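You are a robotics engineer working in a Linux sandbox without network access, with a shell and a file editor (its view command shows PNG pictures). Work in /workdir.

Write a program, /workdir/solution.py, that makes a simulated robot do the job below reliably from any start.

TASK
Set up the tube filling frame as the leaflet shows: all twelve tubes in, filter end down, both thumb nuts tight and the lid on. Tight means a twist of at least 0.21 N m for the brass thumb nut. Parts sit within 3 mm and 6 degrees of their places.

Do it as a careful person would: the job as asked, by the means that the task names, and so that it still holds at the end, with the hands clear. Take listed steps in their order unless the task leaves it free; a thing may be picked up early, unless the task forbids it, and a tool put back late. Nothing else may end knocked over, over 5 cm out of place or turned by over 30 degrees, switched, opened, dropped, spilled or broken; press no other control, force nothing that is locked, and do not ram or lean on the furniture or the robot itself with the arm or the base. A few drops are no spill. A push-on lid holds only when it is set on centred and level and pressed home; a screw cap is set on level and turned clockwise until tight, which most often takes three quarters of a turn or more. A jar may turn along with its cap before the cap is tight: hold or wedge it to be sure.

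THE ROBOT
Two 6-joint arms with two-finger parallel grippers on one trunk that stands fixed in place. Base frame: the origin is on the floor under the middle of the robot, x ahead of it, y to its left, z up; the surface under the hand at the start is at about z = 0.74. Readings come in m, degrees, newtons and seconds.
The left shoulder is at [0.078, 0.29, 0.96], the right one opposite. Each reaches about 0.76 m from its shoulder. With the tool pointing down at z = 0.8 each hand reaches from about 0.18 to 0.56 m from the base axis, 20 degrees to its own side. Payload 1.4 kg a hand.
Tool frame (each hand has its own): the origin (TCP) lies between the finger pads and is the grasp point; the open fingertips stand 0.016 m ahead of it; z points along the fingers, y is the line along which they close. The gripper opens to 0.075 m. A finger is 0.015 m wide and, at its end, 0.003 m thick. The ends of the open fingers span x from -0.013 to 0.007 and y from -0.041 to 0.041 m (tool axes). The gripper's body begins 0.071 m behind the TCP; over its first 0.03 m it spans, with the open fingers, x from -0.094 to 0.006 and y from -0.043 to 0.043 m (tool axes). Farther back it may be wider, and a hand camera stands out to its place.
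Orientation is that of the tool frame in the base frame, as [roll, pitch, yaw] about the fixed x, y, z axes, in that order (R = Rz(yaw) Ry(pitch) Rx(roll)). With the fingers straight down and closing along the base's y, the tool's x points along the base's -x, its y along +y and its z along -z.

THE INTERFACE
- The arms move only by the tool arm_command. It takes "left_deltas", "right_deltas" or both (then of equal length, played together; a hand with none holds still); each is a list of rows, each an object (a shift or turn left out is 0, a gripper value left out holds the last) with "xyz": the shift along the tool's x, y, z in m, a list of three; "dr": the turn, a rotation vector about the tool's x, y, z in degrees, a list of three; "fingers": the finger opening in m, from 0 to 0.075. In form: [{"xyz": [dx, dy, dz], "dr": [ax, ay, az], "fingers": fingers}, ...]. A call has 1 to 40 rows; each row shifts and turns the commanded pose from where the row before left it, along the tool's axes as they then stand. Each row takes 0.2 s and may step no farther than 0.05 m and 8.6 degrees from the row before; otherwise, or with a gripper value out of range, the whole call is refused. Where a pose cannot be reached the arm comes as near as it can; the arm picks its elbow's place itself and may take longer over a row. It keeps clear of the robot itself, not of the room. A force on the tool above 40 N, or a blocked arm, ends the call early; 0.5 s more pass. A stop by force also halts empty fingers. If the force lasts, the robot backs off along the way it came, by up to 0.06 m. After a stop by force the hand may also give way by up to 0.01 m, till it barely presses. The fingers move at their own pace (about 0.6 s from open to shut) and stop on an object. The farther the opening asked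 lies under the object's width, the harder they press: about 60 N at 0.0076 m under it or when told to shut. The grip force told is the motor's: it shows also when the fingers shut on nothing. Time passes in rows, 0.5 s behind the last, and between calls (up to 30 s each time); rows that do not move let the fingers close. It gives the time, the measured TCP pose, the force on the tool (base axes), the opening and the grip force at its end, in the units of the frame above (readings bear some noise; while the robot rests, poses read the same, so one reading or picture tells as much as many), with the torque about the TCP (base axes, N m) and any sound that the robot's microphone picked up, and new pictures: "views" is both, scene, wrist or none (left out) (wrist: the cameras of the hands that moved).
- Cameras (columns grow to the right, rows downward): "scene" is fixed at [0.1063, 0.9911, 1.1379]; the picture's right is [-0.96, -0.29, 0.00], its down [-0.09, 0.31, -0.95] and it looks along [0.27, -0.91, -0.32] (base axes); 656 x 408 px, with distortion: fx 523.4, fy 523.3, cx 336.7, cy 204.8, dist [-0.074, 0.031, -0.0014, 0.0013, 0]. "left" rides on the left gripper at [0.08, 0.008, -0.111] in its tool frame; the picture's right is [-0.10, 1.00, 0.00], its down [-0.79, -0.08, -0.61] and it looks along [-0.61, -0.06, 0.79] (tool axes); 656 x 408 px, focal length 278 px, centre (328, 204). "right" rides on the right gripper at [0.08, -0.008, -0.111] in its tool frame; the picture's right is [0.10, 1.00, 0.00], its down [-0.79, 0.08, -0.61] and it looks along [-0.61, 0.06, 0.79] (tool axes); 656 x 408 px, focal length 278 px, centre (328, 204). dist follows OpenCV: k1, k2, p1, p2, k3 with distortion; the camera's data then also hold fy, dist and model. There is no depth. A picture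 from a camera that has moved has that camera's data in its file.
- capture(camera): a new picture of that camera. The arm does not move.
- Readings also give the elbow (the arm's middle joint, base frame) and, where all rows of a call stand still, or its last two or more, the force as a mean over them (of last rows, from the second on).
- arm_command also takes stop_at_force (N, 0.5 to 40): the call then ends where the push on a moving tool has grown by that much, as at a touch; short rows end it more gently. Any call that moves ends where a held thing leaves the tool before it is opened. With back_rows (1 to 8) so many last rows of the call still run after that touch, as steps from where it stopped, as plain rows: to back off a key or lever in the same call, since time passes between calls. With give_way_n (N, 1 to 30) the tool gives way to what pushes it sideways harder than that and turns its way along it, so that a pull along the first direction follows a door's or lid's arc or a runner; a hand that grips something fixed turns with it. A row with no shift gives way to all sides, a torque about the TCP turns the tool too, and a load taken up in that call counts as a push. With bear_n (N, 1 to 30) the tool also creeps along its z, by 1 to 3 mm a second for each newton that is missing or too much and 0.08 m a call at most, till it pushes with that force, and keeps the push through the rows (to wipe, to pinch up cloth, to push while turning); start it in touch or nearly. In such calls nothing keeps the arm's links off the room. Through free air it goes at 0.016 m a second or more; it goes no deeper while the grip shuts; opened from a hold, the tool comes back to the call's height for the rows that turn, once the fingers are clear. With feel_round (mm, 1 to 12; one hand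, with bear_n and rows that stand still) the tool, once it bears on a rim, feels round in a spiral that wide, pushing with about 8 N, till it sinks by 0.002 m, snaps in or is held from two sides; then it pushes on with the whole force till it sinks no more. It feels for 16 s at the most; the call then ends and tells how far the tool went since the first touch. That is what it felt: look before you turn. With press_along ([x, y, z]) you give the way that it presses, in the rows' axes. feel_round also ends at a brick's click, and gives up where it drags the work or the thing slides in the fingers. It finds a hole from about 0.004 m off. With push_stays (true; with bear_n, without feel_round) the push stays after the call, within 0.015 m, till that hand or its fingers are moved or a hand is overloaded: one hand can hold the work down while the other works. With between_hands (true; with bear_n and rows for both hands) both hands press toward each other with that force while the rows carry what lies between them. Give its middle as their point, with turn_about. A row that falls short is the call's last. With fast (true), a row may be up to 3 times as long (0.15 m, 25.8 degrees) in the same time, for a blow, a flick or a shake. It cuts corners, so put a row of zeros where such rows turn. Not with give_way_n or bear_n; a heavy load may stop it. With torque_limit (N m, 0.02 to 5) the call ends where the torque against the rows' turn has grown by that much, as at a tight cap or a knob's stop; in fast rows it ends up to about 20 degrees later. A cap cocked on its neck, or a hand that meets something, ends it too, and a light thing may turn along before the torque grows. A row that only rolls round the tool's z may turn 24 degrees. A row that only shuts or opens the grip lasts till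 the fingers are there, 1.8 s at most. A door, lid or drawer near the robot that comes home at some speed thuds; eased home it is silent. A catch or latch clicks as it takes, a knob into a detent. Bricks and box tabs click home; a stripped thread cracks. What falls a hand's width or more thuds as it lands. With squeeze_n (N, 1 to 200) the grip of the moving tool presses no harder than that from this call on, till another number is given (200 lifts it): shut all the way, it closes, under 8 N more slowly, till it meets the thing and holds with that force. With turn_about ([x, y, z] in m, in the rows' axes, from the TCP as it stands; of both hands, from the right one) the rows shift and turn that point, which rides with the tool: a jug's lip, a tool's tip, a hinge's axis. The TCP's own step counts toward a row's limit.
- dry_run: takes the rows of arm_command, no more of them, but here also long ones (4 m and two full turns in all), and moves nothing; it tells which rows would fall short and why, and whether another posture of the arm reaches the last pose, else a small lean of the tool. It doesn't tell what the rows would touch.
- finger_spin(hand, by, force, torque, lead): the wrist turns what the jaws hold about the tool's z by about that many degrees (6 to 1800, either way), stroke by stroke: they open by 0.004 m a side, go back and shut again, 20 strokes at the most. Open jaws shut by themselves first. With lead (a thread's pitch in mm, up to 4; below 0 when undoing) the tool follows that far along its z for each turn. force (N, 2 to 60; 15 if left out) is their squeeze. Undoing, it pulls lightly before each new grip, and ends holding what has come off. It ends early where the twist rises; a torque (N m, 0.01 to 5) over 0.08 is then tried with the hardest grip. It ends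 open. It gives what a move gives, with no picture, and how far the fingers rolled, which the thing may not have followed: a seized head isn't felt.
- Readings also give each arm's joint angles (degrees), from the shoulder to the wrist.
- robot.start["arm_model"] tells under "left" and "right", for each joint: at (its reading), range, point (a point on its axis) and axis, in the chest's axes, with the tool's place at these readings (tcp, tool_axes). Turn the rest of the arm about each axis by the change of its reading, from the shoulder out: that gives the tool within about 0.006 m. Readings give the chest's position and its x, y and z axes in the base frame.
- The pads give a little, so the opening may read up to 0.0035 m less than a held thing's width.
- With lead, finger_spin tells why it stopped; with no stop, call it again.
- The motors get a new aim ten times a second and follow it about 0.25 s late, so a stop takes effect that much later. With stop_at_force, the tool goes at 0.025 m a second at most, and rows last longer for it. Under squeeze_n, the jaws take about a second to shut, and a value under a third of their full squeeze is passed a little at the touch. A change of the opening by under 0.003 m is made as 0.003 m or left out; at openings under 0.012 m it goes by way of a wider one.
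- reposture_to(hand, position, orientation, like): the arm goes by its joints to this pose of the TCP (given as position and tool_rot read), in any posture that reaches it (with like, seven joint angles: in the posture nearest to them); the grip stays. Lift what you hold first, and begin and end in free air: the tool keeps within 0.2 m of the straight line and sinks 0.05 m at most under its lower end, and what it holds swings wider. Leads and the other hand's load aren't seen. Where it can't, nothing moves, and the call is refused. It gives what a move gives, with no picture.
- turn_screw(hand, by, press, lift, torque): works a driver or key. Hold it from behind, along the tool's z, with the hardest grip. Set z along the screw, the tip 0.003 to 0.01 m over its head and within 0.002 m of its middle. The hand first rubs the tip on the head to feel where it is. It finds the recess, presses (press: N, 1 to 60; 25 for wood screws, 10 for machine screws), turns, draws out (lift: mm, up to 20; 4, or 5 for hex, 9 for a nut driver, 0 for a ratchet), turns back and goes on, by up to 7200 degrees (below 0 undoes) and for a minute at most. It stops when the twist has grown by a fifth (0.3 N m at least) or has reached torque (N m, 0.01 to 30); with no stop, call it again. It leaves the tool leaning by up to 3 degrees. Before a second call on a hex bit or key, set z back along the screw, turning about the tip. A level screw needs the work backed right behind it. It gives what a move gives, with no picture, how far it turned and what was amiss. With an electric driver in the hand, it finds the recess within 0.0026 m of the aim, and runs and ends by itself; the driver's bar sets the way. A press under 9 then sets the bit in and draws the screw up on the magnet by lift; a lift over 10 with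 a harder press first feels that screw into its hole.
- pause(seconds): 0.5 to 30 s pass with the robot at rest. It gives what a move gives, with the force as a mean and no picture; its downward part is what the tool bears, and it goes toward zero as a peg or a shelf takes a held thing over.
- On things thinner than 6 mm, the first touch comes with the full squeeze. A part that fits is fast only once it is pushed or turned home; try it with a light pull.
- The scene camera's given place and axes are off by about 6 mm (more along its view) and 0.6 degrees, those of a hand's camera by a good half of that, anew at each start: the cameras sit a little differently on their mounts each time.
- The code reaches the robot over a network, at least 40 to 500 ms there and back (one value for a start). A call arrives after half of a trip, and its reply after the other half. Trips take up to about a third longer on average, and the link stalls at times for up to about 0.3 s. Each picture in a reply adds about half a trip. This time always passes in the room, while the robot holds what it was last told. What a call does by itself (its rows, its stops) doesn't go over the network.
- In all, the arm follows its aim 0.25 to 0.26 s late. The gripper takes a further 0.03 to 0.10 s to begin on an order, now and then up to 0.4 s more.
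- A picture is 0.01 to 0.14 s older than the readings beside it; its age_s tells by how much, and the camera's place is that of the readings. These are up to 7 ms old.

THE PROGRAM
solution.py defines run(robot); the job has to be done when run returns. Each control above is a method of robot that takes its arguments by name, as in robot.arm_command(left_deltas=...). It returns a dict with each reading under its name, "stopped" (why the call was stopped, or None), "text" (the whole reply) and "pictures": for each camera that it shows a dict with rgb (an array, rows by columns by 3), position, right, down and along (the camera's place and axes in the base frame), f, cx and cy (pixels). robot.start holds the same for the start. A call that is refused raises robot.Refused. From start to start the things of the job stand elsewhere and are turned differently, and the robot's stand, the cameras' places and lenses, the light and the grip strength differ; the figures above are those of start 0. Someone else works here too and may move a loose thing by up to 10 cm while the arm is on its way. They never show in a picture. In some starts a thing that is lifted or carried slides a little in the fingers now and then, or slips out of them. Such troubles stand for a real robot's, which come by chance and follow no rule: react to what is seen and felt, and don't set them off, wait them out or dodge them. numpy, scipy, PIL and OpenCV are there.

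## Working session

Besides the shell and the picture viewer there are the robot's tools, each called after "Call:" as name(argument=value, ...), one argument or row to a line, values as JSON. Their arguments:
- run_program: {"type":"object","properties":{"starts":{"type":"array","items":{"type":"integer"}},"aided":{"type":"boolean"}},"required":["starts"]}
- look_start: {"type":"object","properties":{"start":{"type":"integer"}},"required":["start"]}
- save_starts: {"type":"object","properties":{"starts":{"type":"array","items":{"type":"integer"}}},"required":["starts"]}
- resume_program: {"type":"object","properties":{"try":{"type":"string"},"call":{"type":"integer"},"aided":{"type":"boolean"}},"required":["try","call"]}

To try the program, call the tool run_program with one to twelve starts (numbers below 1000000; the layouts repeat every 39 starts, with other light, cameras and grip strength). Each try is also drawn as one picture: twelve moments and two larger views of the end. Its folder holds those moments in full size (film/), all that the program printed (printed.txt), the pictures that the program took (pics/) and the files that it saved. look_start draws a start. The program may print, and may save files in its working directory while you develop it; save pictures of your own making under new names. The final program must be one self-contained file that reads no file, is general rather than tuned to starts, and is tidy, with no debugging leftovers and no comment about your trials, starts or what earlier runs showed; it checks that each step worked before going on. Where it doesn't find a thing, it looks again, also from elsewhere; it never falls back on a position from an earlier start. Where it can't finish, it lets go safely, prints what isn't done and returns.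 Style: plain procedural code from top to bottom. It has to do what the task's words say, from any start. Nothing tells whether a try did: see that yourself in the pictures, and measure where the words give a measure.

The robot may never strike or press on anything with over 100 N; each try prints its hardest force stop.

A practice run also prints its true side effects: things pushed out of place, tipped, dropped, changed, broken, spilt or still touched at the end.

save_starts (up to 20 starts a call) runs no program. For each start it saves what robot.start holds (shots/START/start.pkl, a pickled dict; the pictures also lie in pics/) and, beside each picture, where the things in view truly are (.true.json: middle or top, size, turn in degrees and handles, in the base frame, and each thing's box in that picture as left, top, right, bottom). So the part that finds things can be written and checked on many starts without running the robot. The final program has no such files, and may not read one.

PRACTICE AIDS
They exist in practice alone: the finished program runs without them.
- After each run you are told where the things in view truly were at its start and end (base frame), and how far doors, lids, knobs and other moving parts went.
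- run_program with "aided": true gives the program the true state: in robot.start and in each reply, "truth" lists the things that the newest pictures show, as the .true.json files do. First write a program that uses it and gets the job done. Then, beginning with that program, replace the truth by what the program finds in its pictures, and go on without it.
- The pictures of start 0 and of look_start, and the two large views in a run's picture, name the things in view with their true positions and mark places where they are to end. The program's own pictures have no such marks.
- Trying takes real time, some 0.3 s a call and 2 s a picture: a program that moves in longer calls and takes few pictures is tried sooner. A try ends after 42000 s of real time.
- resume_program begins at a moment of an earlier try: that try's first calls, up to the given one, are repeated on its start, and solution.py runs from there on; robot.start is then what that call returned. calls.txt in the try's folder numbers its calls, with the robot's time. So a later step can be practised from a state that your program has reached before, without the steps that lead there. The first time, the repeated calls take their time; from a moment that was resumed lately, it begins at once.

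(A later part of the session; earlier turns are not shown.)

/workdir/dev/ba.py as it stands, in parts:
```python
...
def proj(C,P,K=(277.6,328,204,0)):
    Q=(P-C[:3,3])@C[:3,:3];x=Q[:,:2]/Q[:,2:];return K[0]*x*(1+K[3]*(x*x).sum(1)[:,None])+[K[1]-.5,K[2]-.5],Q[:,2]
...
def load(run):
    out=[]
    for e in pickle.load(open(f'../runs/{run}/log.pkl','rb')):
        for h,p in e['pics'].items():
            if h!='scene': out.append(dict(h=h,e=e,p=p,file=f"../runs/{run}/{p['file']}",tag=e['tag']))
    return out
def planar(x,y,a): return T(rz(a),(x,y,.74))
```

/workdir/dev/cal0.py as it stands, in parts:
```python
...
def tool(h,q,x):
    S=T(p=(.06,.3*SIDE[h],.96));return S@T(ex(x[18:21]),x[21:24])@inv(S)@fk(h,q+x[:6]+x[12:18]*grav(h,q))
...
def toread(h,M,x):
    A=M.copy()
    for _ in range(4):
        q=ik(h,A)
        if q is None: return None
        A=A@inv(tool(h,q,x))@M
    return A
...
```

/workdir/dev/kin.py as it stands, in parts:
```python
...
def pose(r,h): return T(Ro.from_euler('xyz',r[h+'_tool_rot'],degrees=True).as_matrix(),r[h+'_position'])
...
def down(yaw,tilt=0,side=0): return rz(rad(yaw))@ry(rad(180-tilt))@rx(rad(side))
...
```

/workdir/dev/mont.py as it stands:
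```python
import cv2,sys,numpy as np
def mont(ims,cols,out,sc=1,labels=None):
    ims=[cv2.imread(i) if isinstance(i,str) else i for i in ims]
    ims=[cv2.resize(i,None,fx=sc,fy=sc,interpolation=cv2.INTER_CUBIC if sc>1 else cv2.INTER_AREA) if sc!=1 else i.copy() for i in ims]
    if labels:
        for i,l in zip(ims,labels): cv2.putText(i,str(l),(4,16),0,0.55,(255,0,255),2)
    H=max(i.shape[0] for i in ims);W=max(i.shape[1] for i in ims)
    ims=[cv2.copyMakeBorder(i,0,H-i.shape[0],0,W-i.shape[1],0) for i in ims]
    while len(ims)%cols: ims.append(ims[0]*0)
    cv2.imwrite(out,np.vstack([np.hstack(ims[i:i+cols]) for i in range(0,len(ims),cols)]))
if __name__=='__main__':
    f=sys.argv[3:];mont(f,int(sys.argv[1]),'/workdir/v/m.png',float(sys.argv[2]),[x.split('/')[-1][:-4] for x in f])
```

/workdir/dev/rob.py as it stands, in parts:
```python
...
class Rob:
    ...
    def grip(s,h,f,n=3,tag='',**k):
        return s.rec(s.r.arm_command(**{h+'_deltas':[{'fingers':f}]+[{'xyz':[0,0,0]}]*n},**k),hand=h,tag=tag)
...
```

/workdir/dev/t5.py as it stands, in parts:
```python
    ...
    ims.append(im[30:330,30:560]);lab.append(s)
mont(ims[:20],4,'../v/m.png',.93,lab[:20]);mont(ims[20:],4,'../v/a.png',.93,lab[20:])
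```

View /workdir/v/m.png

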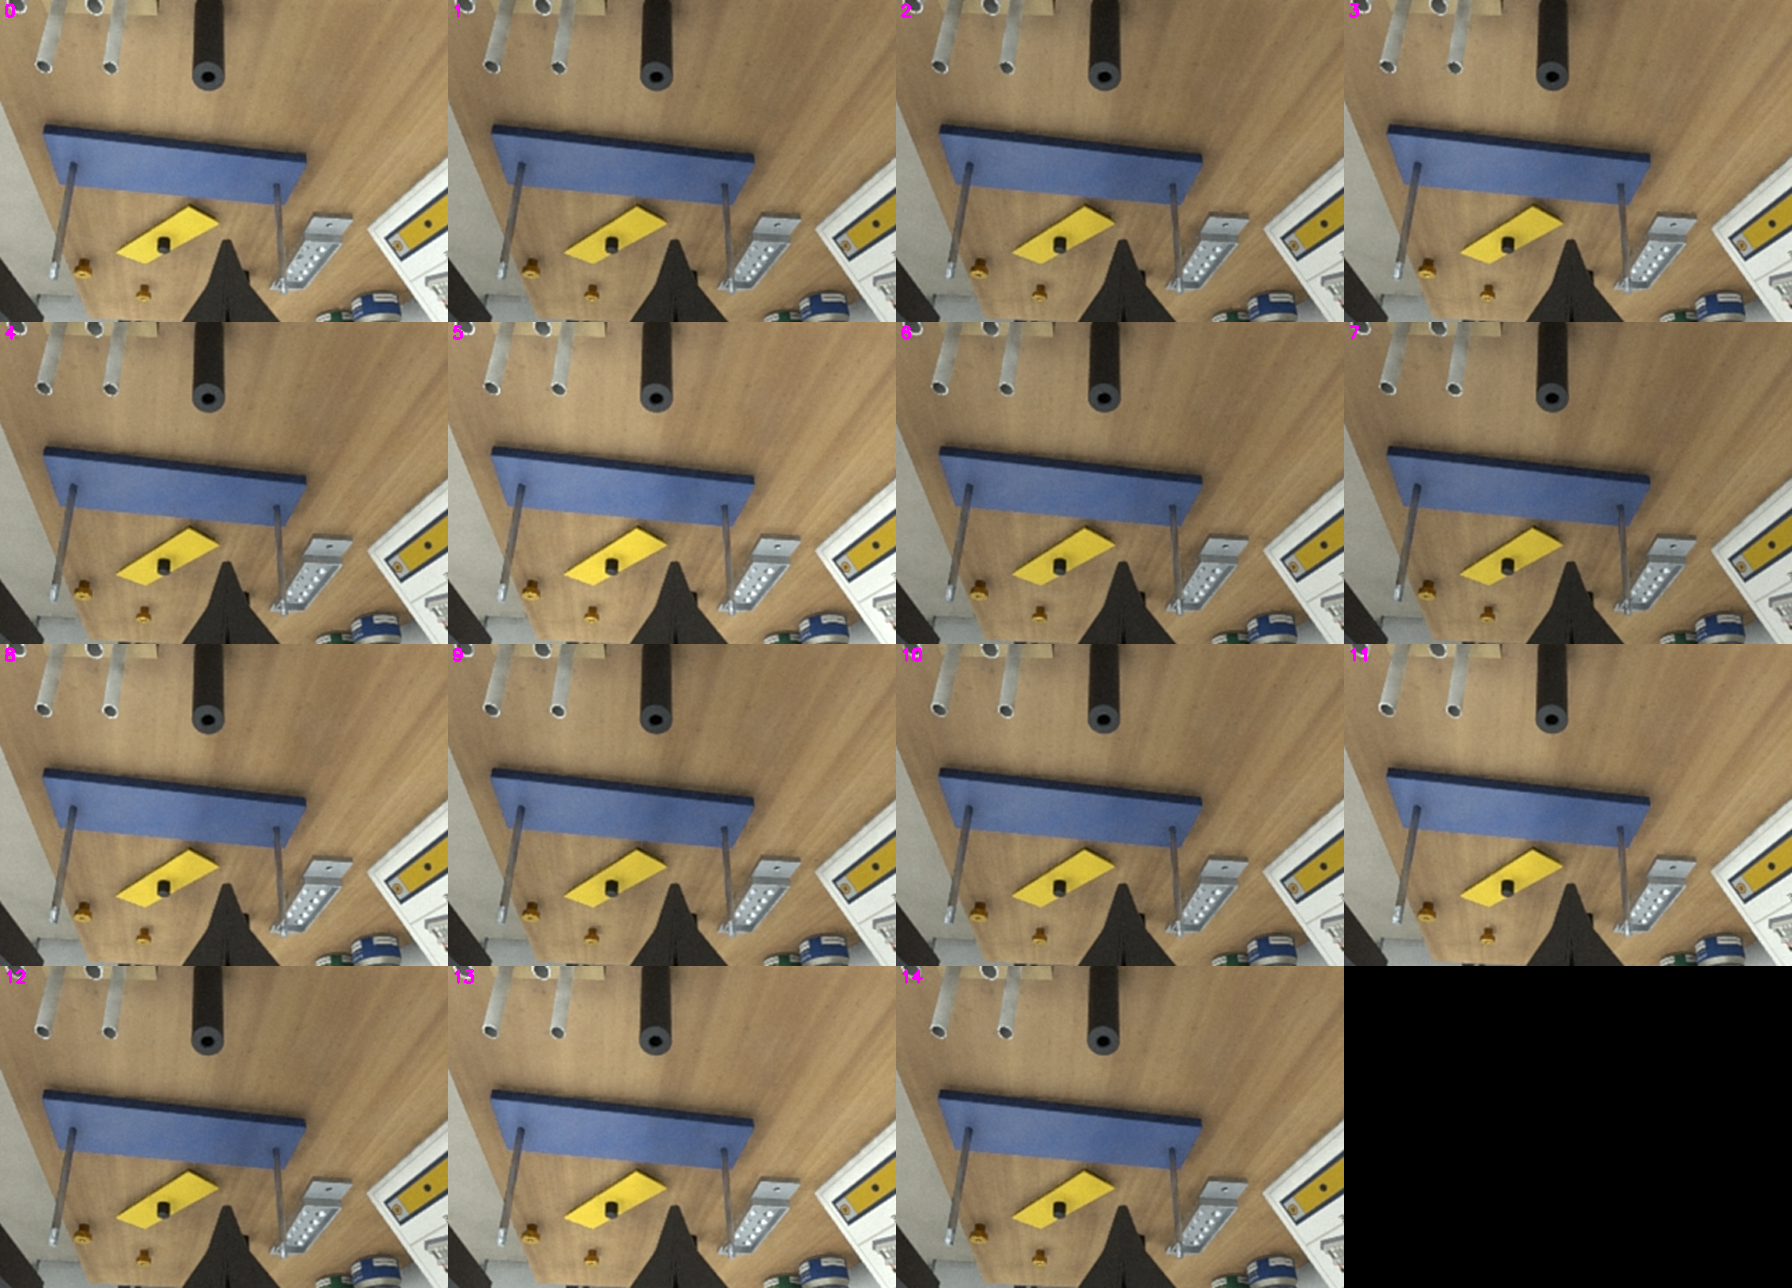

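```bash
cd /workdir/runs/008_start0 && python3 - <<'E'
import cv2,sys,numpy as np
sys.path.insert(0,'/workdir/dev')
from mont import mont
ims=[np.uint8(255*(cv2.imread(f'p{i:03d}_left.png')/255)**.6) for i in (1,3,7,9)]
mont(ims,2,'/workdir/v/m.png',1,[1,3,7,9])
E
```

```text
(no output)
```

View /workdir/v/m.png

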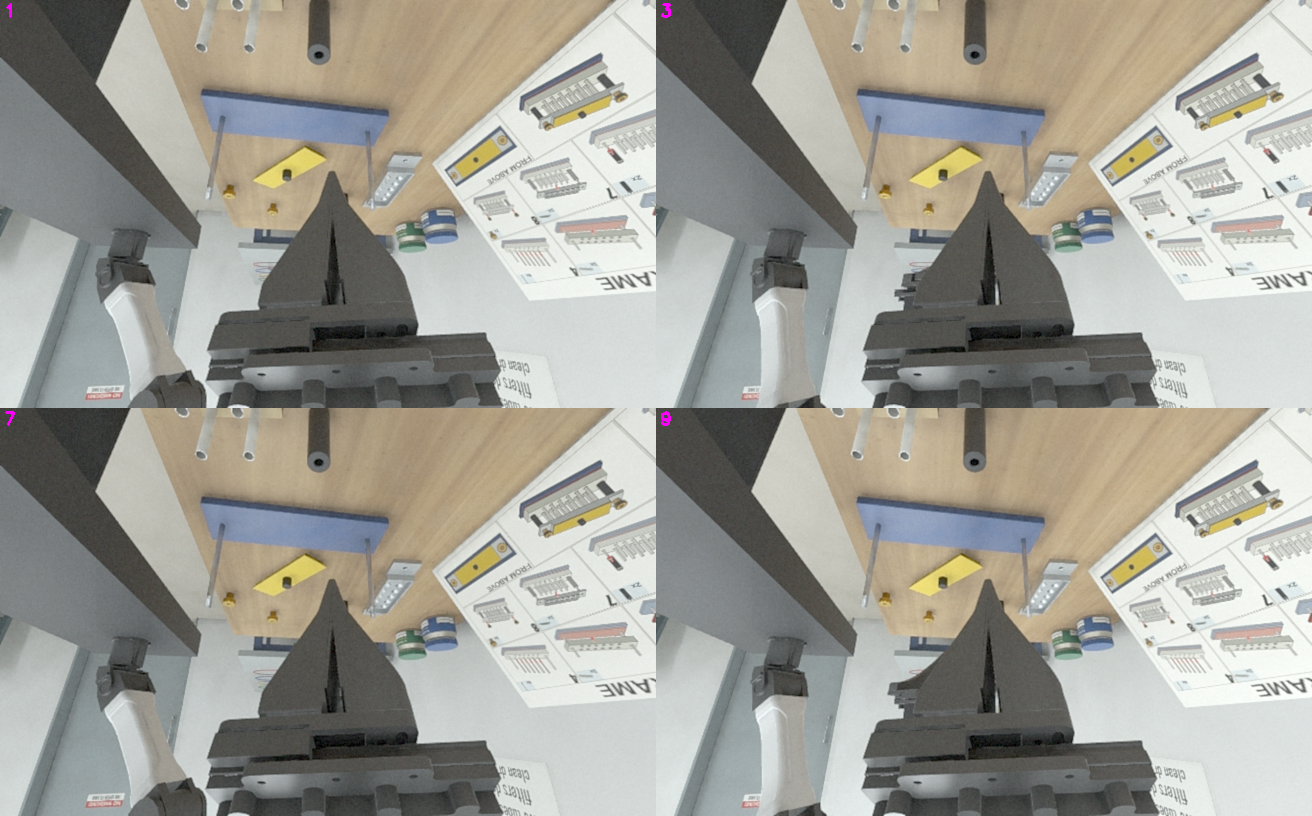

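```bash
cd /workdir && cat > dev/exp0.py <<'E'
from cal0 import *
X0=pickle.load(open('/workdir/dev/cal0.pkl','rb'))
P0=dict(base=planar(.3916,-.0071,.0153),pad=planar(.5681,.3642,-1.7367),block=planar(.4473,.3402,-1.7052),rack=planar(.3111,.2651,-1.4161),
 s1=planar(.3985,.1641,0),s2=planar(.5302,-.2778,0),tray=planar(.6139,-.1979,1.6335),lid=planar(.3821,-.1636,.9647),n1=planar(.2528,-.2773,0),n2=planar(.3533,-.3736,0))
class Ex(Rob):
    def true(s,h): return tool(h,ik(h,pose(s.last,h)),X0[h])
    def to(s,h,M,fix=0,**k):
        A=toread(h,M,X0[h]);r=s.go(h,s.bias(h)@A if k.pop('keep',0) else A,**k)
        for _ in range(fix):
            E=inv(pose(s.last,h))@A
            r=s.go(h,s.cmd[h]@E,lin=True,still=1)
        return r
    def by(s,h,d,**k): return s.go(h,T(p=d)@s.cmd[h],lin=True,**k)
    def sh(s,h,t=''):
        r=s.last;M=s.true(h)
        print(t,r['time_s'],'true',np.round(1e3*(M[:3,3]-[0,0,.74]),1),'lag',np.round(1e3*(pose(r,h)-s.cmd[h])[:3,3],1),'F',r[h+'_contact_force'],'T',r[h+'_torque'],'op',r[h+'_opening'],r[h+'_finger_force'])
def at(X,p,yaw=0,tilt=0): return X@T(down(yaw,tilt),p)
E
cat > solution.py <<'E'
import sys;sys.path.insert(0,'/workdir/dev')
from exp0 import *
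def run(robot):
    R=Ex(robot)
    R.go('left',T(down(-50,50),(0.48,0.10,1.0)),fingers=0.0)
    def shot(M,f):
        R.go('right',M,fingers=f,still=4);R.rec(robot.capture(camera='left'),tag='hand')
    for f in(0.0,0.056):
        for yaw in(0,45,90,-45,-85):
            shot(T(down(yaw),(0.42,-0.1,0.94)),f)
    R.go('left',T(down(0),(0.35,0.3,1.0)))
    h='right';B=P0['base']
    R.to(h,at(B,(-.112,0,.19),0),fingers=.03,fix=1);R.sh(h,'above')
    R.to(h,at(B,(-.112,0,.12),0),lin=True,fix=1,views='wrist');R.sh(h,'at')
    R.grip(h,0,squeeze_n=30);R.sh(h,'grip')
    for i in range(4):
        R.by(h,(0,-.005,0),v=.002);R.sh(h,'pull')
    R.grip(h,.03,views='both');R.sh(h,'open')
    R.by(h,(0,0,.08))
E
```

```text
(no output)
```

Call:
run_program(
  starts=[0],
)

```text
start 0: the program ran to its end; ended at 55 s after 33 calls; force stops 0; side effects: none; picture: runs/009_start0/film.png
truly, at the start (base frame, m): filling frame base middle [0.391, -0.006, 0.816], turned -179.0 degrees; red rubber pad middle [0.568, 0.364, 0.744], turned -100.0 degrees; white tube block middle [0.447, 0.34, 0.755], turned -98.0 degrees; cork-tipped tube middle [0.317, 0.347, 0.796], turned -81.0 degrees; cork-tipped tube middle [0.322, 0.315, 0.796], turned -81.0 degrees; cork-tipped tube middle [0.326, 0.284, 0.796], turned -81.0 degrees; cork-tipped tube middle [0.331, 0.252, 0.796], turned -81.0 degrees; cork-tipped tube middle [0.336, 0.221, 0.796], turned -81.0 degrees; cork-tipped tube middle [0.341, 0.189, 0.796], turned -81.0 degrees; cork-tipped tube middle [0.281, 0.342, 0.796], turned -81.0 degrees; cork-tipped tube middle [0.286, 0.31, 0.796], turned -81.0 degrees; cork-tipped tube middle [0.291, 0.278, 0.796], turned -81.0 degrees; cork-tipped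 tube middle [0.296, 0.247, 0.796], turned -81.0 degrees; cork-tipped tube middle [0.301, 0.215, 0.796], turned -81.0 degrees; cork-tipped tube middle [0.306, 0.183, 0.796], turned -81.0 degrees; black sleeve middle [0.399, 0.164, 0.775], turned 71.0 degrees
truly, at the end (base frame, m): filling frame base middle [0.391, -0.006, 0.816], turned -179.0 degrees; red rubber pad middle [0.568, 0.364, 0.744], turned -100.0 degrees; white tube block middle [0.447, 0.34, 0.755], turned -98.0 degrees; cork-tipped tube middle [0.317, 0.347, 0.796], turned -81.0 degrees; cork-tipped tube middle [0.322, 0.315, 0.796], turned -81.0 degrees; cork-tipped tube middle [0.326, 0.284, 0.796], turned -81.0 degrees; cork-tipped tube middle [0.331, 0.252, 0.796], turned -81.0 degrees; cork-tipped tube middle [0.336, 0.221, 0.796], turned -81.0 degrees; cork-tipped tube middle [0.341, 0.189, 0.796], turned -81.0 degrees; cork-tipped tube middle [0.281, 0.342, 0.796], turned -81.0 degrees; cork-tipped tube middle [0.286, 0.31, 0.796], turned -81.0 degrees; cork-tipped tube middle [0.291, 0.278, 0.796], turned -81.0 degrees; cork-tipped tube middle [0.296, 0.247, 0.796], turned -81.0 degrees; cork-tipped tube middle [0.301, 0.215, 0.796], turned -81.0 degrees; cork-tipped tube middle [0.306, 0.183, 0.796], turned -81.0 degrees; black sleeve middle [0.399, 0.164, 0.775], turned 71.0 degrees
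above 41.9 true [279.8  -8.  190. ] lag [ 1.7 -0.   0.8] F [-2.1, -1.6, -0.1] T [-0.04, -0.08, -0.05] op 0.0299 0.1
at 44.2 true [278.8  -8.8 119.3] lag [-0.9 -0.7  1.4] F [2.3, 2.0, 1.0] T [-0.03, 0.07, -0.04] op 0.0299 0.0
grip 46.6 true [279.1  -9.  117.8] lag [-0.6 -0.8 -0.2] F [-3.5, -2.7, -0.1] T [0.03, -0.06, 0.0] op 0.0077 30.4
pull 48.0 true [280.1 -10.2 118. ] lag [ 0.4  3.  -0. ] F [2.7, 7.0, 0.3] T [-0.42, -0.08, 0.09] op 0.0079 31.5
pull 49.4 true [280.3 -11.5 118. ] lag [ 0.6  6.8 -0.1] F [1.6, 7.5, 0.6] T [-0.47, -0.1, 0.03] op 0.0079 31.7
pull 50.8 true [280.2 -14.  118.3] lag [0.4 9.4 0.1] F [1.5, 7.6, 0.8] T [-0.47, -0.1, 0.06] op 0.0079 31.7
pull 52.2 true [280.3 -16.5 118.7] lag [ 0.5 12.   0.4] F [1.2, 8.8, 2.2] T [-0.38, -0.11, 0.02] op 0.0079 30.6
open 53.8 true [281.  -22.2 117.9] lag [ 1.1  6.3 -0.4] F [0.9, 5.2, -0.8] T [-0.06, -0.01, 0.0] op 0.0301 1.3
```

```bash
cd /workdir/runs/009_start0 && python3 - <<'E'
import cv2,sys,numpy as np
sys.path.insert(0,'/workdir/dev')
from mont import mont
ims=[np.uint8(255*(cv2.imread(f'p{i:03d}_left.png')[::-1,::-1][60:400,330:]/255)**.6) for i in range(10)]
mont(ims,5,'/workdir/v/m.png',1,list(range(10)))
E
```

```text
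(no output)
```

View /workdir/v/m.png

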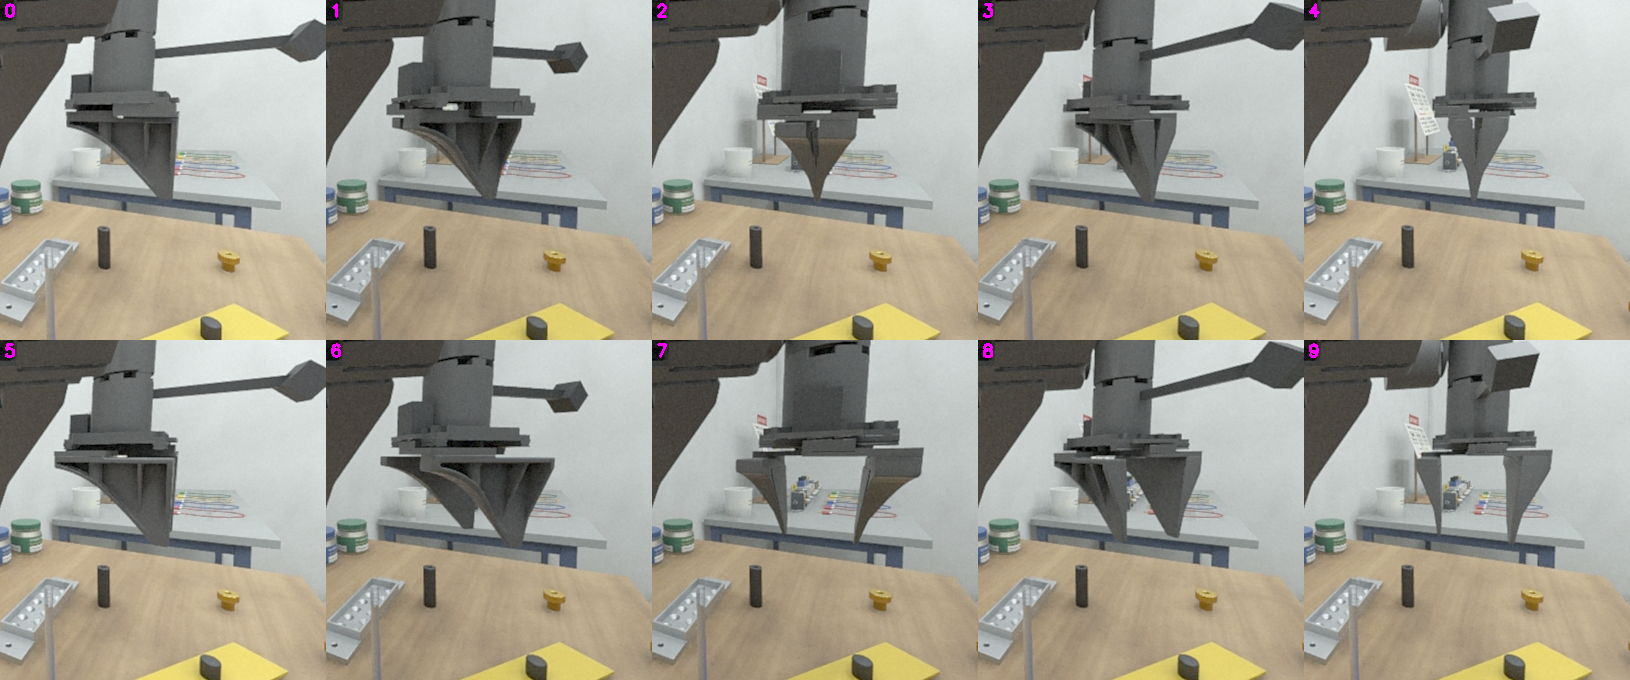

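```bash
cd /workdir/dev && cat > t6.py <<'E'
from exp0 import *
L=pickle.load(open('../runs/009_start0/log.pkl','rb'))
ims=[]
V=[(L[i-1],e) for i,e in enumerate(L) if e.get('tag')=='hand']
for n,ax,off in((0,0,0),(4,1,0.005),(7,1,-.05)):
    e,c=V[n];im=cv2.imread('../runs/009_start0/'+c['pics']['left']['file'])
    C=cam('left',ik('left',pose(e,'left')),X0['left']);H=tool('right',ik('right',pose(e,'right')),X0['right'])
    a,z=np.meshgrid(np.arange(-120,130,.5)/1e3,np.arange(-170,30,.5)/1e3)
    P=np.zeros(a.shape+(3,));P[...,ax]=a;P[...,1-ax]=off;P[...,2]=z
    u,_=proj(C,tp(H,P.reshape(-1,3)));u=u.reshape(a.shape+(2,)).astype('f4')
    o=cv2.remap(im,u[...,0],u[...,1],cv2.INTER_CUBIC);o=np.uint8(255*(o/255)**.6)
    for v in range(-120,130,20): o[:,(v+120)*2]=o[:,(v+120)*2]//2+[0,0,100];cv2.putText(o,str(v),((v+120)*2,395),0,.35,(255,0,0))
    for v in range(-160,30,20): o[(v+170)*2]=o[(v+170)*2]//2+[0,0,100];cv2.putText(o,str(v),(0,(v+170)*2),0,.35,(255,0,0))
    ims.append(o);print(tp(inv(H),C[:3,3]))
cv2.imwrite('../v/m.png',np.hstack(ims))
E
python3 t6.py
```

```text
[ 0.0158  0.3096 -0.0661]
[ 0.3113  0.0171 -0.0699]
[-0.3098  0.0168 -0.0667]
```

View /workdir/v/m.png

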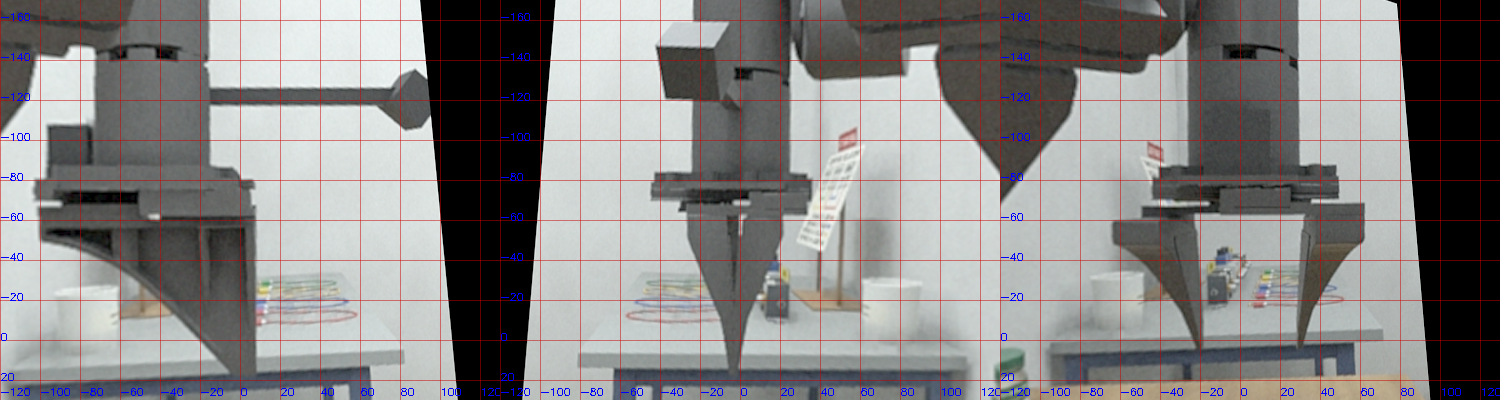

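```bash
cd /workdir
cat > solution.py <<'E'
import sys;sys.path.insert(0,'/workdir/dev')
from exp0 import *
def run(robot):
    R=Ex(robot)
    R.go('left',T(down(0),(0.35,0.3,1.0)))
    h='right';B=P0['base']
    R.to(h,at(B,(.112,0,.19),0),fingers=.03,fix=1);R.sh(h,'above')
    R.to(h,at(B,(.112,0,.125),0),lin=True,fix=1,views='wrist');R.sh(h,'at')
    R.grip(h,0,squeeze_n=30);R.sh(h,'grip')
    for i in range(8):
        R.by(h,(0,.012,0),v=.003);R.sh(h,'pull')
    R.grip(h,.04,views='both');R.sh(h,'open')
    R.by(h,(0,0,.08))
E
```

```text
(no output)
```

Call:
run_program(
  starts=[0],
)

```text
start 0: the program crashed; ended at 2 s after 1 calls; force stops 0; side effects: none; picture: runs/010_start0/film.png
truly, at the start (base frame, m): filling frame base middle [0.391, -0.006, 0.816], turned -179.0 degrees; red rubber pad middle [0.568, 0.364, 0.744], turned -100.0 degrees; white tube block middle [0.447, 0.34, 0.755], turned -98.0 degrees; cork-tipped tube middle [0.317, 0.347, 0.796], turned -81.0 degrees; cork-tipped tube middle [0.322, 0.315, 0.796], turned -81.0 degrees; cork-tipped tube middle [0.326, 0.284, 0.796], turned -81.0 degrees; cork-tipped tube middle [0.331, 0.252, 0.796], turned -81.0 degrees; cork-tipped tube middle [0.336, 0.221, 0.796], turned -81.0 degrees; cork-tipped tube middle [0.341, 0.189, 0.796], turned -81.0 degrees; cork-tipped tube middle [0.281, 0.342, 0.796], turned -81.0 degrees; cork-tipped tube middle [0.286, 0.31, 0.796], turned -81.0 degrees; cork-tipped tube middle [0.291, 0.278, 0.796], turned -81.0 degrees; cork-tipped tube middle [0.296, 0.247, 0.796], turned -81.0 degrees; cork-tipped tube middle [0.301, 0.215, 0.796], turned -81.0 degrees; cork-tipped tube middle [0.306, 0.183, 0.796], turned -81.0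 degrees; black sleeve middle [0.399, 0.164, 0.775], turned 71.0 degrees
truly, at the end (base frame, m): filling frame base middle [0.391, -0.006, 0.816], turned -179.0 degrees; red rubber pad middle [0.568, 0.364, 0.744], turned -100.0 degrees; white tube block middle [0.447, 0.34, 0.755], turned -98.0 degrees; cork-tipped tube middle [0.317, 0.347, 0.796], turned -81.0 degrees; cork-tipped tube middle [0.322, 0.315, 0.796], turned -81.0 degrees; cork-tipped tube middle [0.326, 0.284, 0.796], turned -81.0 degrees; cork-tipped tube middle [0.331, 0.252, 0.796], turned -81.0 degrees; cork-tipped tube middle [0.336, 0.221, 0.796], turned -81.0 degrees; cork-tipped tube middle [0.341, 0.189, 0.796], turned -81.0 degrees; cork-tipped tube middle [0.281, 0.342, 0.796], turned -81.0 degrees; cork-tipped tube middle [0.286, 0.31, 0.796], turned -81.0 degrees; cork-tipped tube middle [0.291, 0.278, 0.796], turned -81.0 degrees; cork-tipped tube middle [0.296, 0.247, 0.796], turned -81.0 degrees; cork-tipped tube middle [0.301, 0.215, 0.796], turned -81.0 degrees; cork-tipped tube middle [0.306, 0.183, 0.796], turned -81.0 degrees; black sleeve middle [0.399, 0.164, 0.775], turned 71.0 degrees
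Traceback (most recent call last):
  File "solution.py", line 7, in run
    R.to(h,at(B,(.112,0,.19),0),fingers=.03,fix=1);R.sh(h,'above')
    ~~~~^^^^^^^^^^^^^^^^^^^^^^^^^^^^^^^^^^^^^^^^^^
  File "/workdir/dev/exp0.py", line 8, in to
    A=toread(h,M,X0[h]);r=s.go(h,s.bias(h)@A if k.pop('keep',0) else A,**k)
                          ~~~~^^^^^^^^^^^^^^^^^^^^^^^^^^^^^^^^^^^^^^^^^^^^^
  File "/workdir/dev/rob.py", line 30, in go
    rows=s.rows(h,(s.lpath if lin else s.jpath)(h,M,v))+[{'xyz':[0,0,0]}]*still
                  ~~~~~~~~~~~~~~~~~~~~~~~~~~~~~^^^^^^^
  File "/workdir/dev/rob.py", line 20, in jpath
    a,b=ik(h,s.cmd[h]),ik(h,M)
                       ~~^^^^^
  File "/workdir/dev/kin.py", line 23, in ik
    R=M[:3,:3];w=M[:3,3]-R@[0.044,0,0.1663]-[0.06,0.3*SIDE[h],0.96]
      ~^^^^^^^
TypeError: 'NoneType' object is not subscriptable
```

```bash
cd /workdir && cat > solution.py <<'E'
import sys;sys.path.insert(0,'/workdir/dev')
from exp0 import *
def run(robot):
    R=Ex(robot)
    R.go('left',T(down(0),(0.35,0.3,1.0)))
    h='right';B=P0['base']
    R.to(h,at(B,(-.112,0,.19),0),fingers=.03,fix=1);R.sh(h,'above')
    R.to(h,at(B,(-.112,0,.125),0),lin=True,fix=1);R.sh(h,'at')
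    R.grip(h,0,squeeze_n=30);R.sh(h,'grip')
    for i in range(12):
        R.by(h,(-0.002,.015,0),v=.004);R.sh(h,'pull')
    R.grip(h,.06);R.sh(h,'open')
    R.by(h,(0,0,.08))
E
```

```text
(no output)
```

Call:
run_program(
  starts=[0],
)

```text
start 0: the program ran to its end; ended at 31 s after 20 calls; force stops 0; side effects: hw frame is still touched; picture: runs/011_start0/film.png
truly, at the start (base frame, m): filling frame base middle [0.391, -0.006, 0.816], turned -179.0 degrees; red rubber pad middle [0.568, 0.364, 0.744], turned -100.0 degrees; white tube block middle [0.447, 0.34, 0.755], turned -98.0 degrees; cork-tipped tube middle [0.317, 0.347, 0.796], turned -81.0 degrees; cork-tipped tube middle [0.322, 0.315, 0.796], turned -81.0 degrees; cork-tipped tube middle [0.326, 0.284, 0.796], turned -81.0 degrees; cork-tipped tube middle [0.331, 0.252, 0.796], turned -81.0 degrees; cork-tipped tube middle [0.336, 0.221, 0.796], turned -81.0 degrees; cork-tipped tube middle [0.341, 0.189, 0.796], turned -81.0 degrees; cork-tipped tube middle [0.281, 0.342, 0.796], turned -81.0 degrees; cork-tipped tube middle [0.286, 0.31, 0.796], turned -81.0 degrees; cork-tipped tube middle [0.291, 0.278, 0.796], turned -81.0 degrees; cork-tipped tube middle [0.296, 0.247, 0.796], turned -81.0 degrees; cork-tipped tube middle [0.301, 0.215, 0.796], turned -81.0 degrees; cork-tipped tube middle [0.306, 0.183, 0.796], turned -81.0 degrees; black sleeve middle [0.399, 0.164, 0.775], turned 71.0 degrees
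truly, at the end (base frame, m): filling frame base middle [0.388, 0.055, 0.823], turned 165.0 degrees; red rubber pad middle [0.568, 0.364, 0.744], turned -100.0 degrees; white tube block middle [0.447, 0.34, 0.755], turned -98.0 degrees; cork-tipped tube middle [0.317, 0.347, 0.796], turned -81.0 degrees; cork-tipped tube middle [0.322, 0.315, 0.796], turned -81.0 degrees; cork-tipped tube middle [0.326, 0.284, 0.796], turned -81.0 degrees; cork-tipped tube middle [0.331, 0.252, 0.796], turned -81.0 degrees; cork-tipped tube middle [0.336, 0.221, 0.796], turned -81.0 degrees; cork-tipped tube middle [0.341, 0.189, 0.796], turned -81.0 degrees; cork-tipped tube middle [0.281, 0.342, 0.796], turned -81.0 degrees; cork-tipped tube middle [0.286, 0.31, 0.796], turned -81.0 degrees; cork-tipped tube middle [0.291, 0.278, 0.796], turned -81.0 degrees; cork-tipped tube middle [0.296, 0.247, 0.796], turned -81.0 degrees; cork-tipped tube middle [0.301, 0.215, 0.796], turned -81.0 degrees; cork-tipped tube middle [0.306, 0.183, 0.796], turned -81.0 degrees; black sleeve middle [0.399, 0.164, 0.775], turned 71.0 degrees
above 4.2 true [280.3  -9.2 190.1] lag [-0.2 -1.6  1.2] F [-1.1, -0.8, 1.3] T [-0.07, 0.01, 0.04] op 0.0301 0.0
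at 6.4 true [279.2  -8.4 124.2] lag [-0.6 -1.2  1.1] F [-3.8, -3.9, -0.1] T [-0.02, 0.03, 0.05] op 0.0301 0.1
grip 8.6 true [280.   -8.1 124. ] lag [ 0.2 -0.9  0.9] F [4.9, 3.6, 4.5] T [0.07, -0.04, -0.02] op 0.0077 29.8
pull 10.2 true [278.7  -3.1 124.7] lag [  1.1 -11.2   1.8] F [-2.2, -9.5, 4.1] T [0.43, -0.06, -0.02] op 0.0079 30.7
pull 11.8 true [278.    3.1 125.6] lag [  2.5 -20.3   3. ] F [0.8, -11.6, 5.5] T [0.25, 0.01, 0.07] op 0.0077 30.1
pull 13.4 true [277.    8.9 126.7] lag [  3.7 -29.7   4.3] F [2.4, -12.4, 6.9] T [0.07, 0.06, 0.05] op 0.0077 29.4
pull 15.0 true [276.1  15.5 127.2] lag [  5.  -38.4   5.1] F [3.0, -13.4, 7.5] T [-0.1, -0.05, 0.08] op 0.0077 29.5
pull 16.6 true [275.6  22.  128. ] lag [  6.7 -47.1   6.2] F [2.7, -15.3, 7.1] T [-0.3, 0.0, 0.07] op 0.0079 29.9
pull 18.2 true [274.7  30.1 128.4] lag [  8.  -54.2   6.9] F [4.3, -16.9, 6.7] T [-0.56, 0.05, 0.06] op 0.0081 32.0
pull 19.8 true [273.6  37.6 128.1] lag [  9.1 -61.8   6.9] F [5.7, -16.0, 8.8] T [-0.68, 0.03, 0.07] op 0.0086 34.4
pull 21.4 true [272.8  45.1 127.8] lag [ 10.5 -69.5   7. ] F [4.4, -21.5, 4.3] T [-0.95, 0.11, 0.08] op 0.0088 31.2
pull 22.9 true [271.5  64.7 128. ] lag [ 11.4 -65.1   7.3] F [1.6, -19.9, 4.5] T [-0.72, -0.18, 0.1] op 0.0086 29.5
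pull 25.1 true [272.4  86.8 127.3] lag [ 14.5 -58.1   6.6] F [10.5, -6.4, 11.6] T [-0.44, -0.24, 0.1] op 0.0086 26.8
pull 27.2 true [277.5 108.7 123.6] lag [ 21.7 -51.2   2.6] F [0.5, -20.3, 9.8] T [0.02, -0.76, 0.08] op 0.0139 28.7
pull 29.0 true [279.3 112.9 121.5] lag [ 25.5 -62.    0.4] F [-1.1, -25.3, 7.1] T [0.11, -0.73, -0.03] op 0.0162 32.4
open 30.6 true [252.1 131.3 119.8] lag [ -1.6 -43.2  -0.4] F [2.0, -0.3, 3.0] T [-0.04, -0.09, -0.2] op 0.0607 2.7
```

View /workdir/runs/011_start0/film.png

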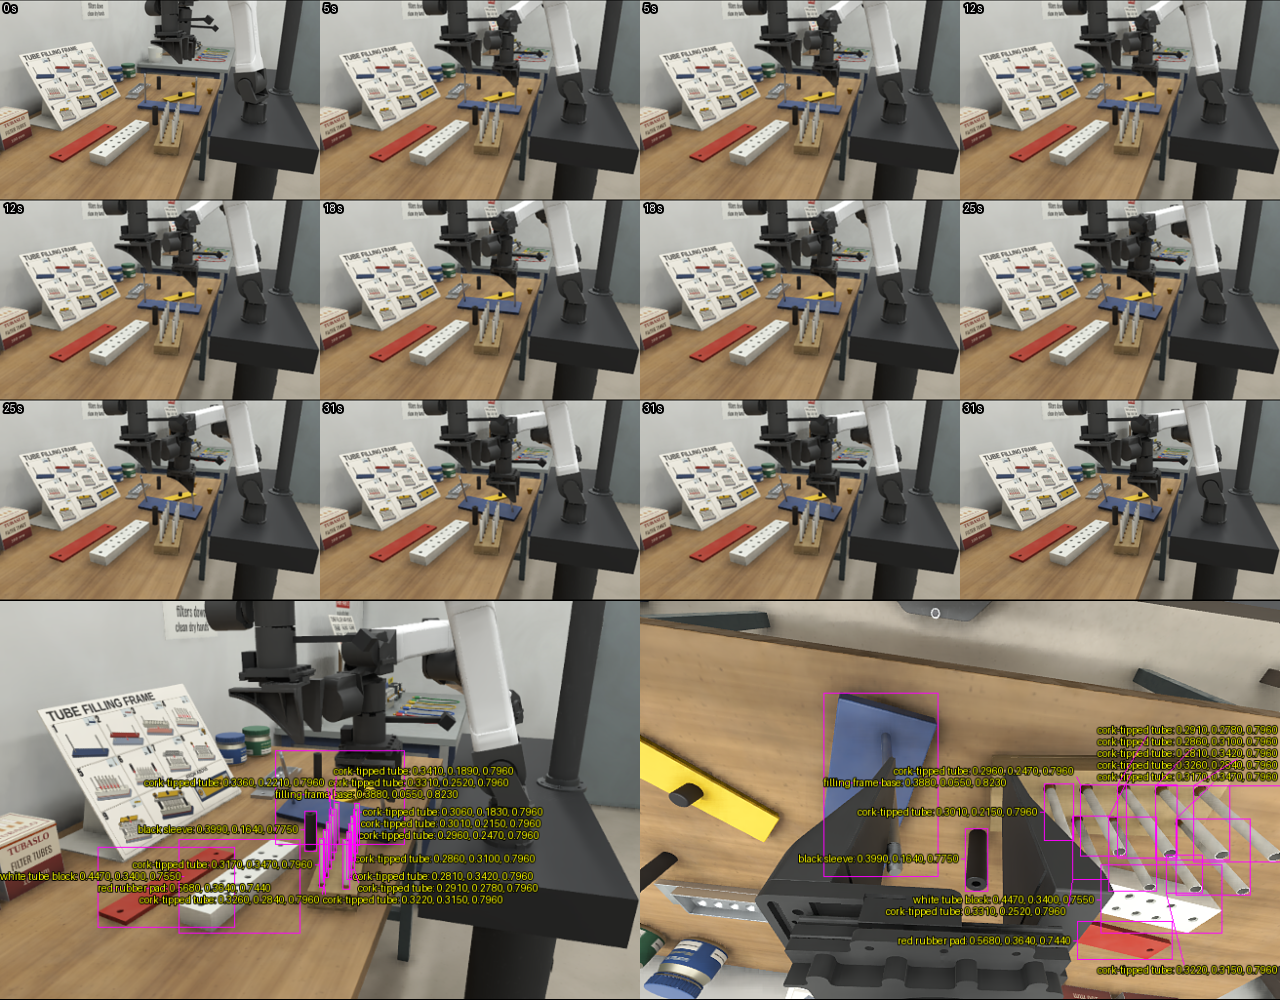

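```bash
cd /workdir/runs/011_start0 && python3 - <<'E'
import pickle
L=pickle.load(open('log.pkl','rb'))
for e in L[5:]: print(e['right_joint angles'],e['right_tool_rot'],e['right_position'])
print(L[-4]['text']);print(L[-1]['text'])
E
```

```text
[46.5, 32.0, 0.0, 90.0, 60.3, 88.6, 47.3] [-179.2, -2.5, 179.2] [0.2813, -0.0139, 0.867]
[47.8, 33.7, 0.0, 87.0, 62.8, 90.0, 47.3] [-177.4, -2.4, -179.6] [0.2802, -0.0092, 0.8679]
[49.1, 35.8, 0.0, 83.4, 65.6, 91.5, 47.8] [-175.4, -2.1, -178.7] [0.2796, -0.0033, 0.8691]
[50.4, 37.9, 0.0, 79.8, 68.4, 93.1, 48.7] [-173.4, -1.7, -178.2] [0.2788, 0.0023, 0.8704]
[51.9, 40.3, 0.0, 75.6, 71.6, 95.0, 49.8] [-171.0, -1.1, -177.7] [0.2781, 0.0086, 0.8712]
[52.9, 43.2, 0.0, 70.8, 75.2, 96.2, 50.5] [-169.0, -1.1, -177.2] [0.2778, 0.0149, 0.8723]
[54.3, 46.1, 0.0, 65.8, 78.6, 97.6, 51.7] [-167.1, -0.7, -176.8] [0.2771, 0.0228, 0.873]
[55.4, 49.0, 0.0, 60.8, 81.8, 98.6, 52.5] [-165.5, -0.4, -176.3] [0.2762, 0.0302, 0.873]
[56.6, 52.9, 0.0, 54.2, 86.3, 100.1, 53.6] [-163.2, 0.0, -175.8] [0.2756, 0.0375, 0.8731]
[57.9, 56.8, 0.0, 46.5, 89.0, 99.5, 55.2] [-164.5, 0.6, -176.2] [0.2745, 0.0569, 0.8734]
[59.1, 62.5, 0.0, 35.3, 92.8, 99.1, 55.9] [-166.1, 1.5, -175.9] [0.2756, 0.0789, 0.8727]
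[59.7, 67.1, 0.0, 26.3, 93.4, 98.4, 55.4] [-169.6, 3.0, -175.0] [0.2808, 0.1008, 0.8687]
[59.9, 68.4, 0.0, 24.1, 93.7, 98.6, 55.6] [-170.1, 3.6, -175.0] [0.2826, 0.105, 0.8665]
[60.5, 68.7, 0.0, 24.5, 93.4, 90.1, 61.0] [-174.2, -3.2, 179.4] [0.2555, 0.1238, 0.8657]
[60.7, 67.0, 0.0, 26.4, 93.1, 89.3, 61.2] [-174.6, -3.7, 179.3] [0.2514, 0.1233, 0.8727]
time_s: 27.2
left_position: [0.3522, 0.3006, 0.9992]
left_tool_rot: [180.0, 0.3, -179.6]
left_contact_force: [-1.6, 0.2, 0.5]
left_torque: [-0.02, -0.01, 0.05]
left_opening: 0.0751
left_finger_force: 0.1
left_joint angles: [-0.2, 14.0, 0.0, 84.5, 81.3, 90.0, 0.2]
left_elbow: [0.144, 0.3, 1.2162]
right_position: [0.2808, 0.1008, 0.8687]
right_tool_rot: [-169.6, 3.0, -175.0]
right_contact_force: [0.5, -20.3, 9.8]
right_torque: [0.02, -0.76, 0.08]
right_opening: 0.0139
right_finger_force: 28.7
right_joint angles: [59.7, 67.1, 0.0, 26.3, 93.4, 98.4, 55.4]
right_elbow: [0.1929, -0.0734, 1.0629]
right hand out of reach, approached as far as the arm can: row 4 (row 4: joint 4 at its end (1 is at the shoulder); short by 0.005 m and 0.0 degrees)
right joints allow a turn about the tool's z of: [50.0, 0.0]
chest position: [-0.0, -0.0002, 0.9599]
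chest axes: [[1.0, 0.0, 0.0001], [0.0, 1.0, 0.0004], [-0.0001, -0.0004, 1.0]]
time_s: 31.4
left_position: [0.3521, 0.3007, 0.9992]
left_tool_rot: [180.0, 0.3, -179.6]
left_contact_force: [-1.0, -0.5, 0.3]
left_torque: [-0.03, -0.02, 0.03]
left_opening: 0.0751
left_finger_force: 0.0
left_joint angles: [-0.2, 14.0, 0.0, 84.5, 81.3, 90.0, 0.2]
left_elbow: [0.144, 0.3, 1.2162]
right_position: [0.2514, 0.1233, 0.8727]
right_tool_rot: [-174.6, -3.7, 179.3]
right_contact_force: [4.2, 4.3, 0.4]
right_torque: [0.04, -0.02, -0.16]
right_opening: 0.0607
right_finger_force: 2.7
right_joint angles: [60.7, 67.0, 0.0, 26.4, 93.1, 89.3, 61.2]
right_elbow: [0.1889, -0.071, 1.0629]
right hand out of reach, approached as far as the arm can: row 1 (row 1: joint 4 at its end (1 is at the shoulder); short by 0.031 m and 0.0 degrees)
right joints allow a turn about the tool's z of: [50.0, 0.0]
chest position: [-0.0, 0.0, 0.9599]
chest axes: [[1.0, 0.0, 0.0001], [0.0, 1.0, 0.0001], [-0.0001, -0.0001, 1.0]]
```

```bash
cd /workdir
cat >> dev/exp0.py <<'E'
def tr(r,*names):
    o=''
    for t in r.get('truth',[]):
        if any(n in t['name'] for n in names): o+=f" {t['name'].split()[-1]} {np.round(np.array(t['centre'])*1e3-[0,0,740],1)} {t['yaw']}"
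    print('   truth',o)
def tip(R,p):
    # pose whose lowest fingertip corner is at p
    c=np.array([[x,0,.016] for x in(-.005,.007)])@R[:3,:3].T
    return T(R[:3,:3],np.array(p)-c[c[:,2].argmin()])
E
cat > solution.py <<'E'
import sys;sys.path.insert(0,'/workdir/dev')
from exp0 import *
def run(robot):
    R=Ex(robot);h='left';P=P0['pad']
    p=tp(P,np.array([.09,0,.008]))
    O=down(0,25)
    R.to(h,T(p=(0,0,.15))@tip(O,p),fingers=0)
    r=R.to(h,T(p=(0,0,.01))@tip(O,p),lin=True,fix=1,views='wrist');R.sh(h,'above');tr(r,'pad','block')
    for i in range(3): R.by(h,(0,0,-.008),v=.004);R.sh(h,'press')
    for i in range(3):
        r=R.by(h,(.015,0,0),v=.004,views='wrist');R.sh(h,'drag');tr(r,'pad')
    for i in range(3):
        r=R.by(h,(0,-.015,0),v=.004,views='wrist');R.sh(h,'dragy');tr(r,'pad')
    R.by(h,(0,0,.17))
    K=P0['block'];p=tp(K,np.array([.095,0,.03]));O=down(0,0)
    R.to(h,T(p=(0,0,.1))@tip(O,p))
    r=R.to(h,T(p=(0,0,.01))@tip(O,p),lin=True,fix=1);R.sh(h,'above')
    for i in range(3): R.by(h,(0,0,-.008),v=.004);R.sh(h,'press')
    for i in range(3):
        r=R.by(h,(.012,0,0),v=.004,views='wrist');R.sh(h,'drag');tr(r,'block')
    R.by(h,(0,0,.15))
    h='right';B=P0['base']
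    R.to(h,at(B,(-.112,0,.19),0),fingers=.03,fix=1)
    R.to(h,at(B,(-.112,0,.125),0),lin=True,fix=1);R.sh(h,'at')
    R.grip(h,0,squeeze_n=200);R.sh(h,'grip')
    for i in range(4):
        r=R.by(h,(0,0,.01),v=.004,views='wrist');R.sh(h,'lift');tr(r,'base')
    for i in range(4):
        R.by(h,(0,0,-.01),v=.004);R.sh(h,'lower')
    R.grip(h,.04);R.by(h,(0,0,.08))
E
```

```text
(no output)
```

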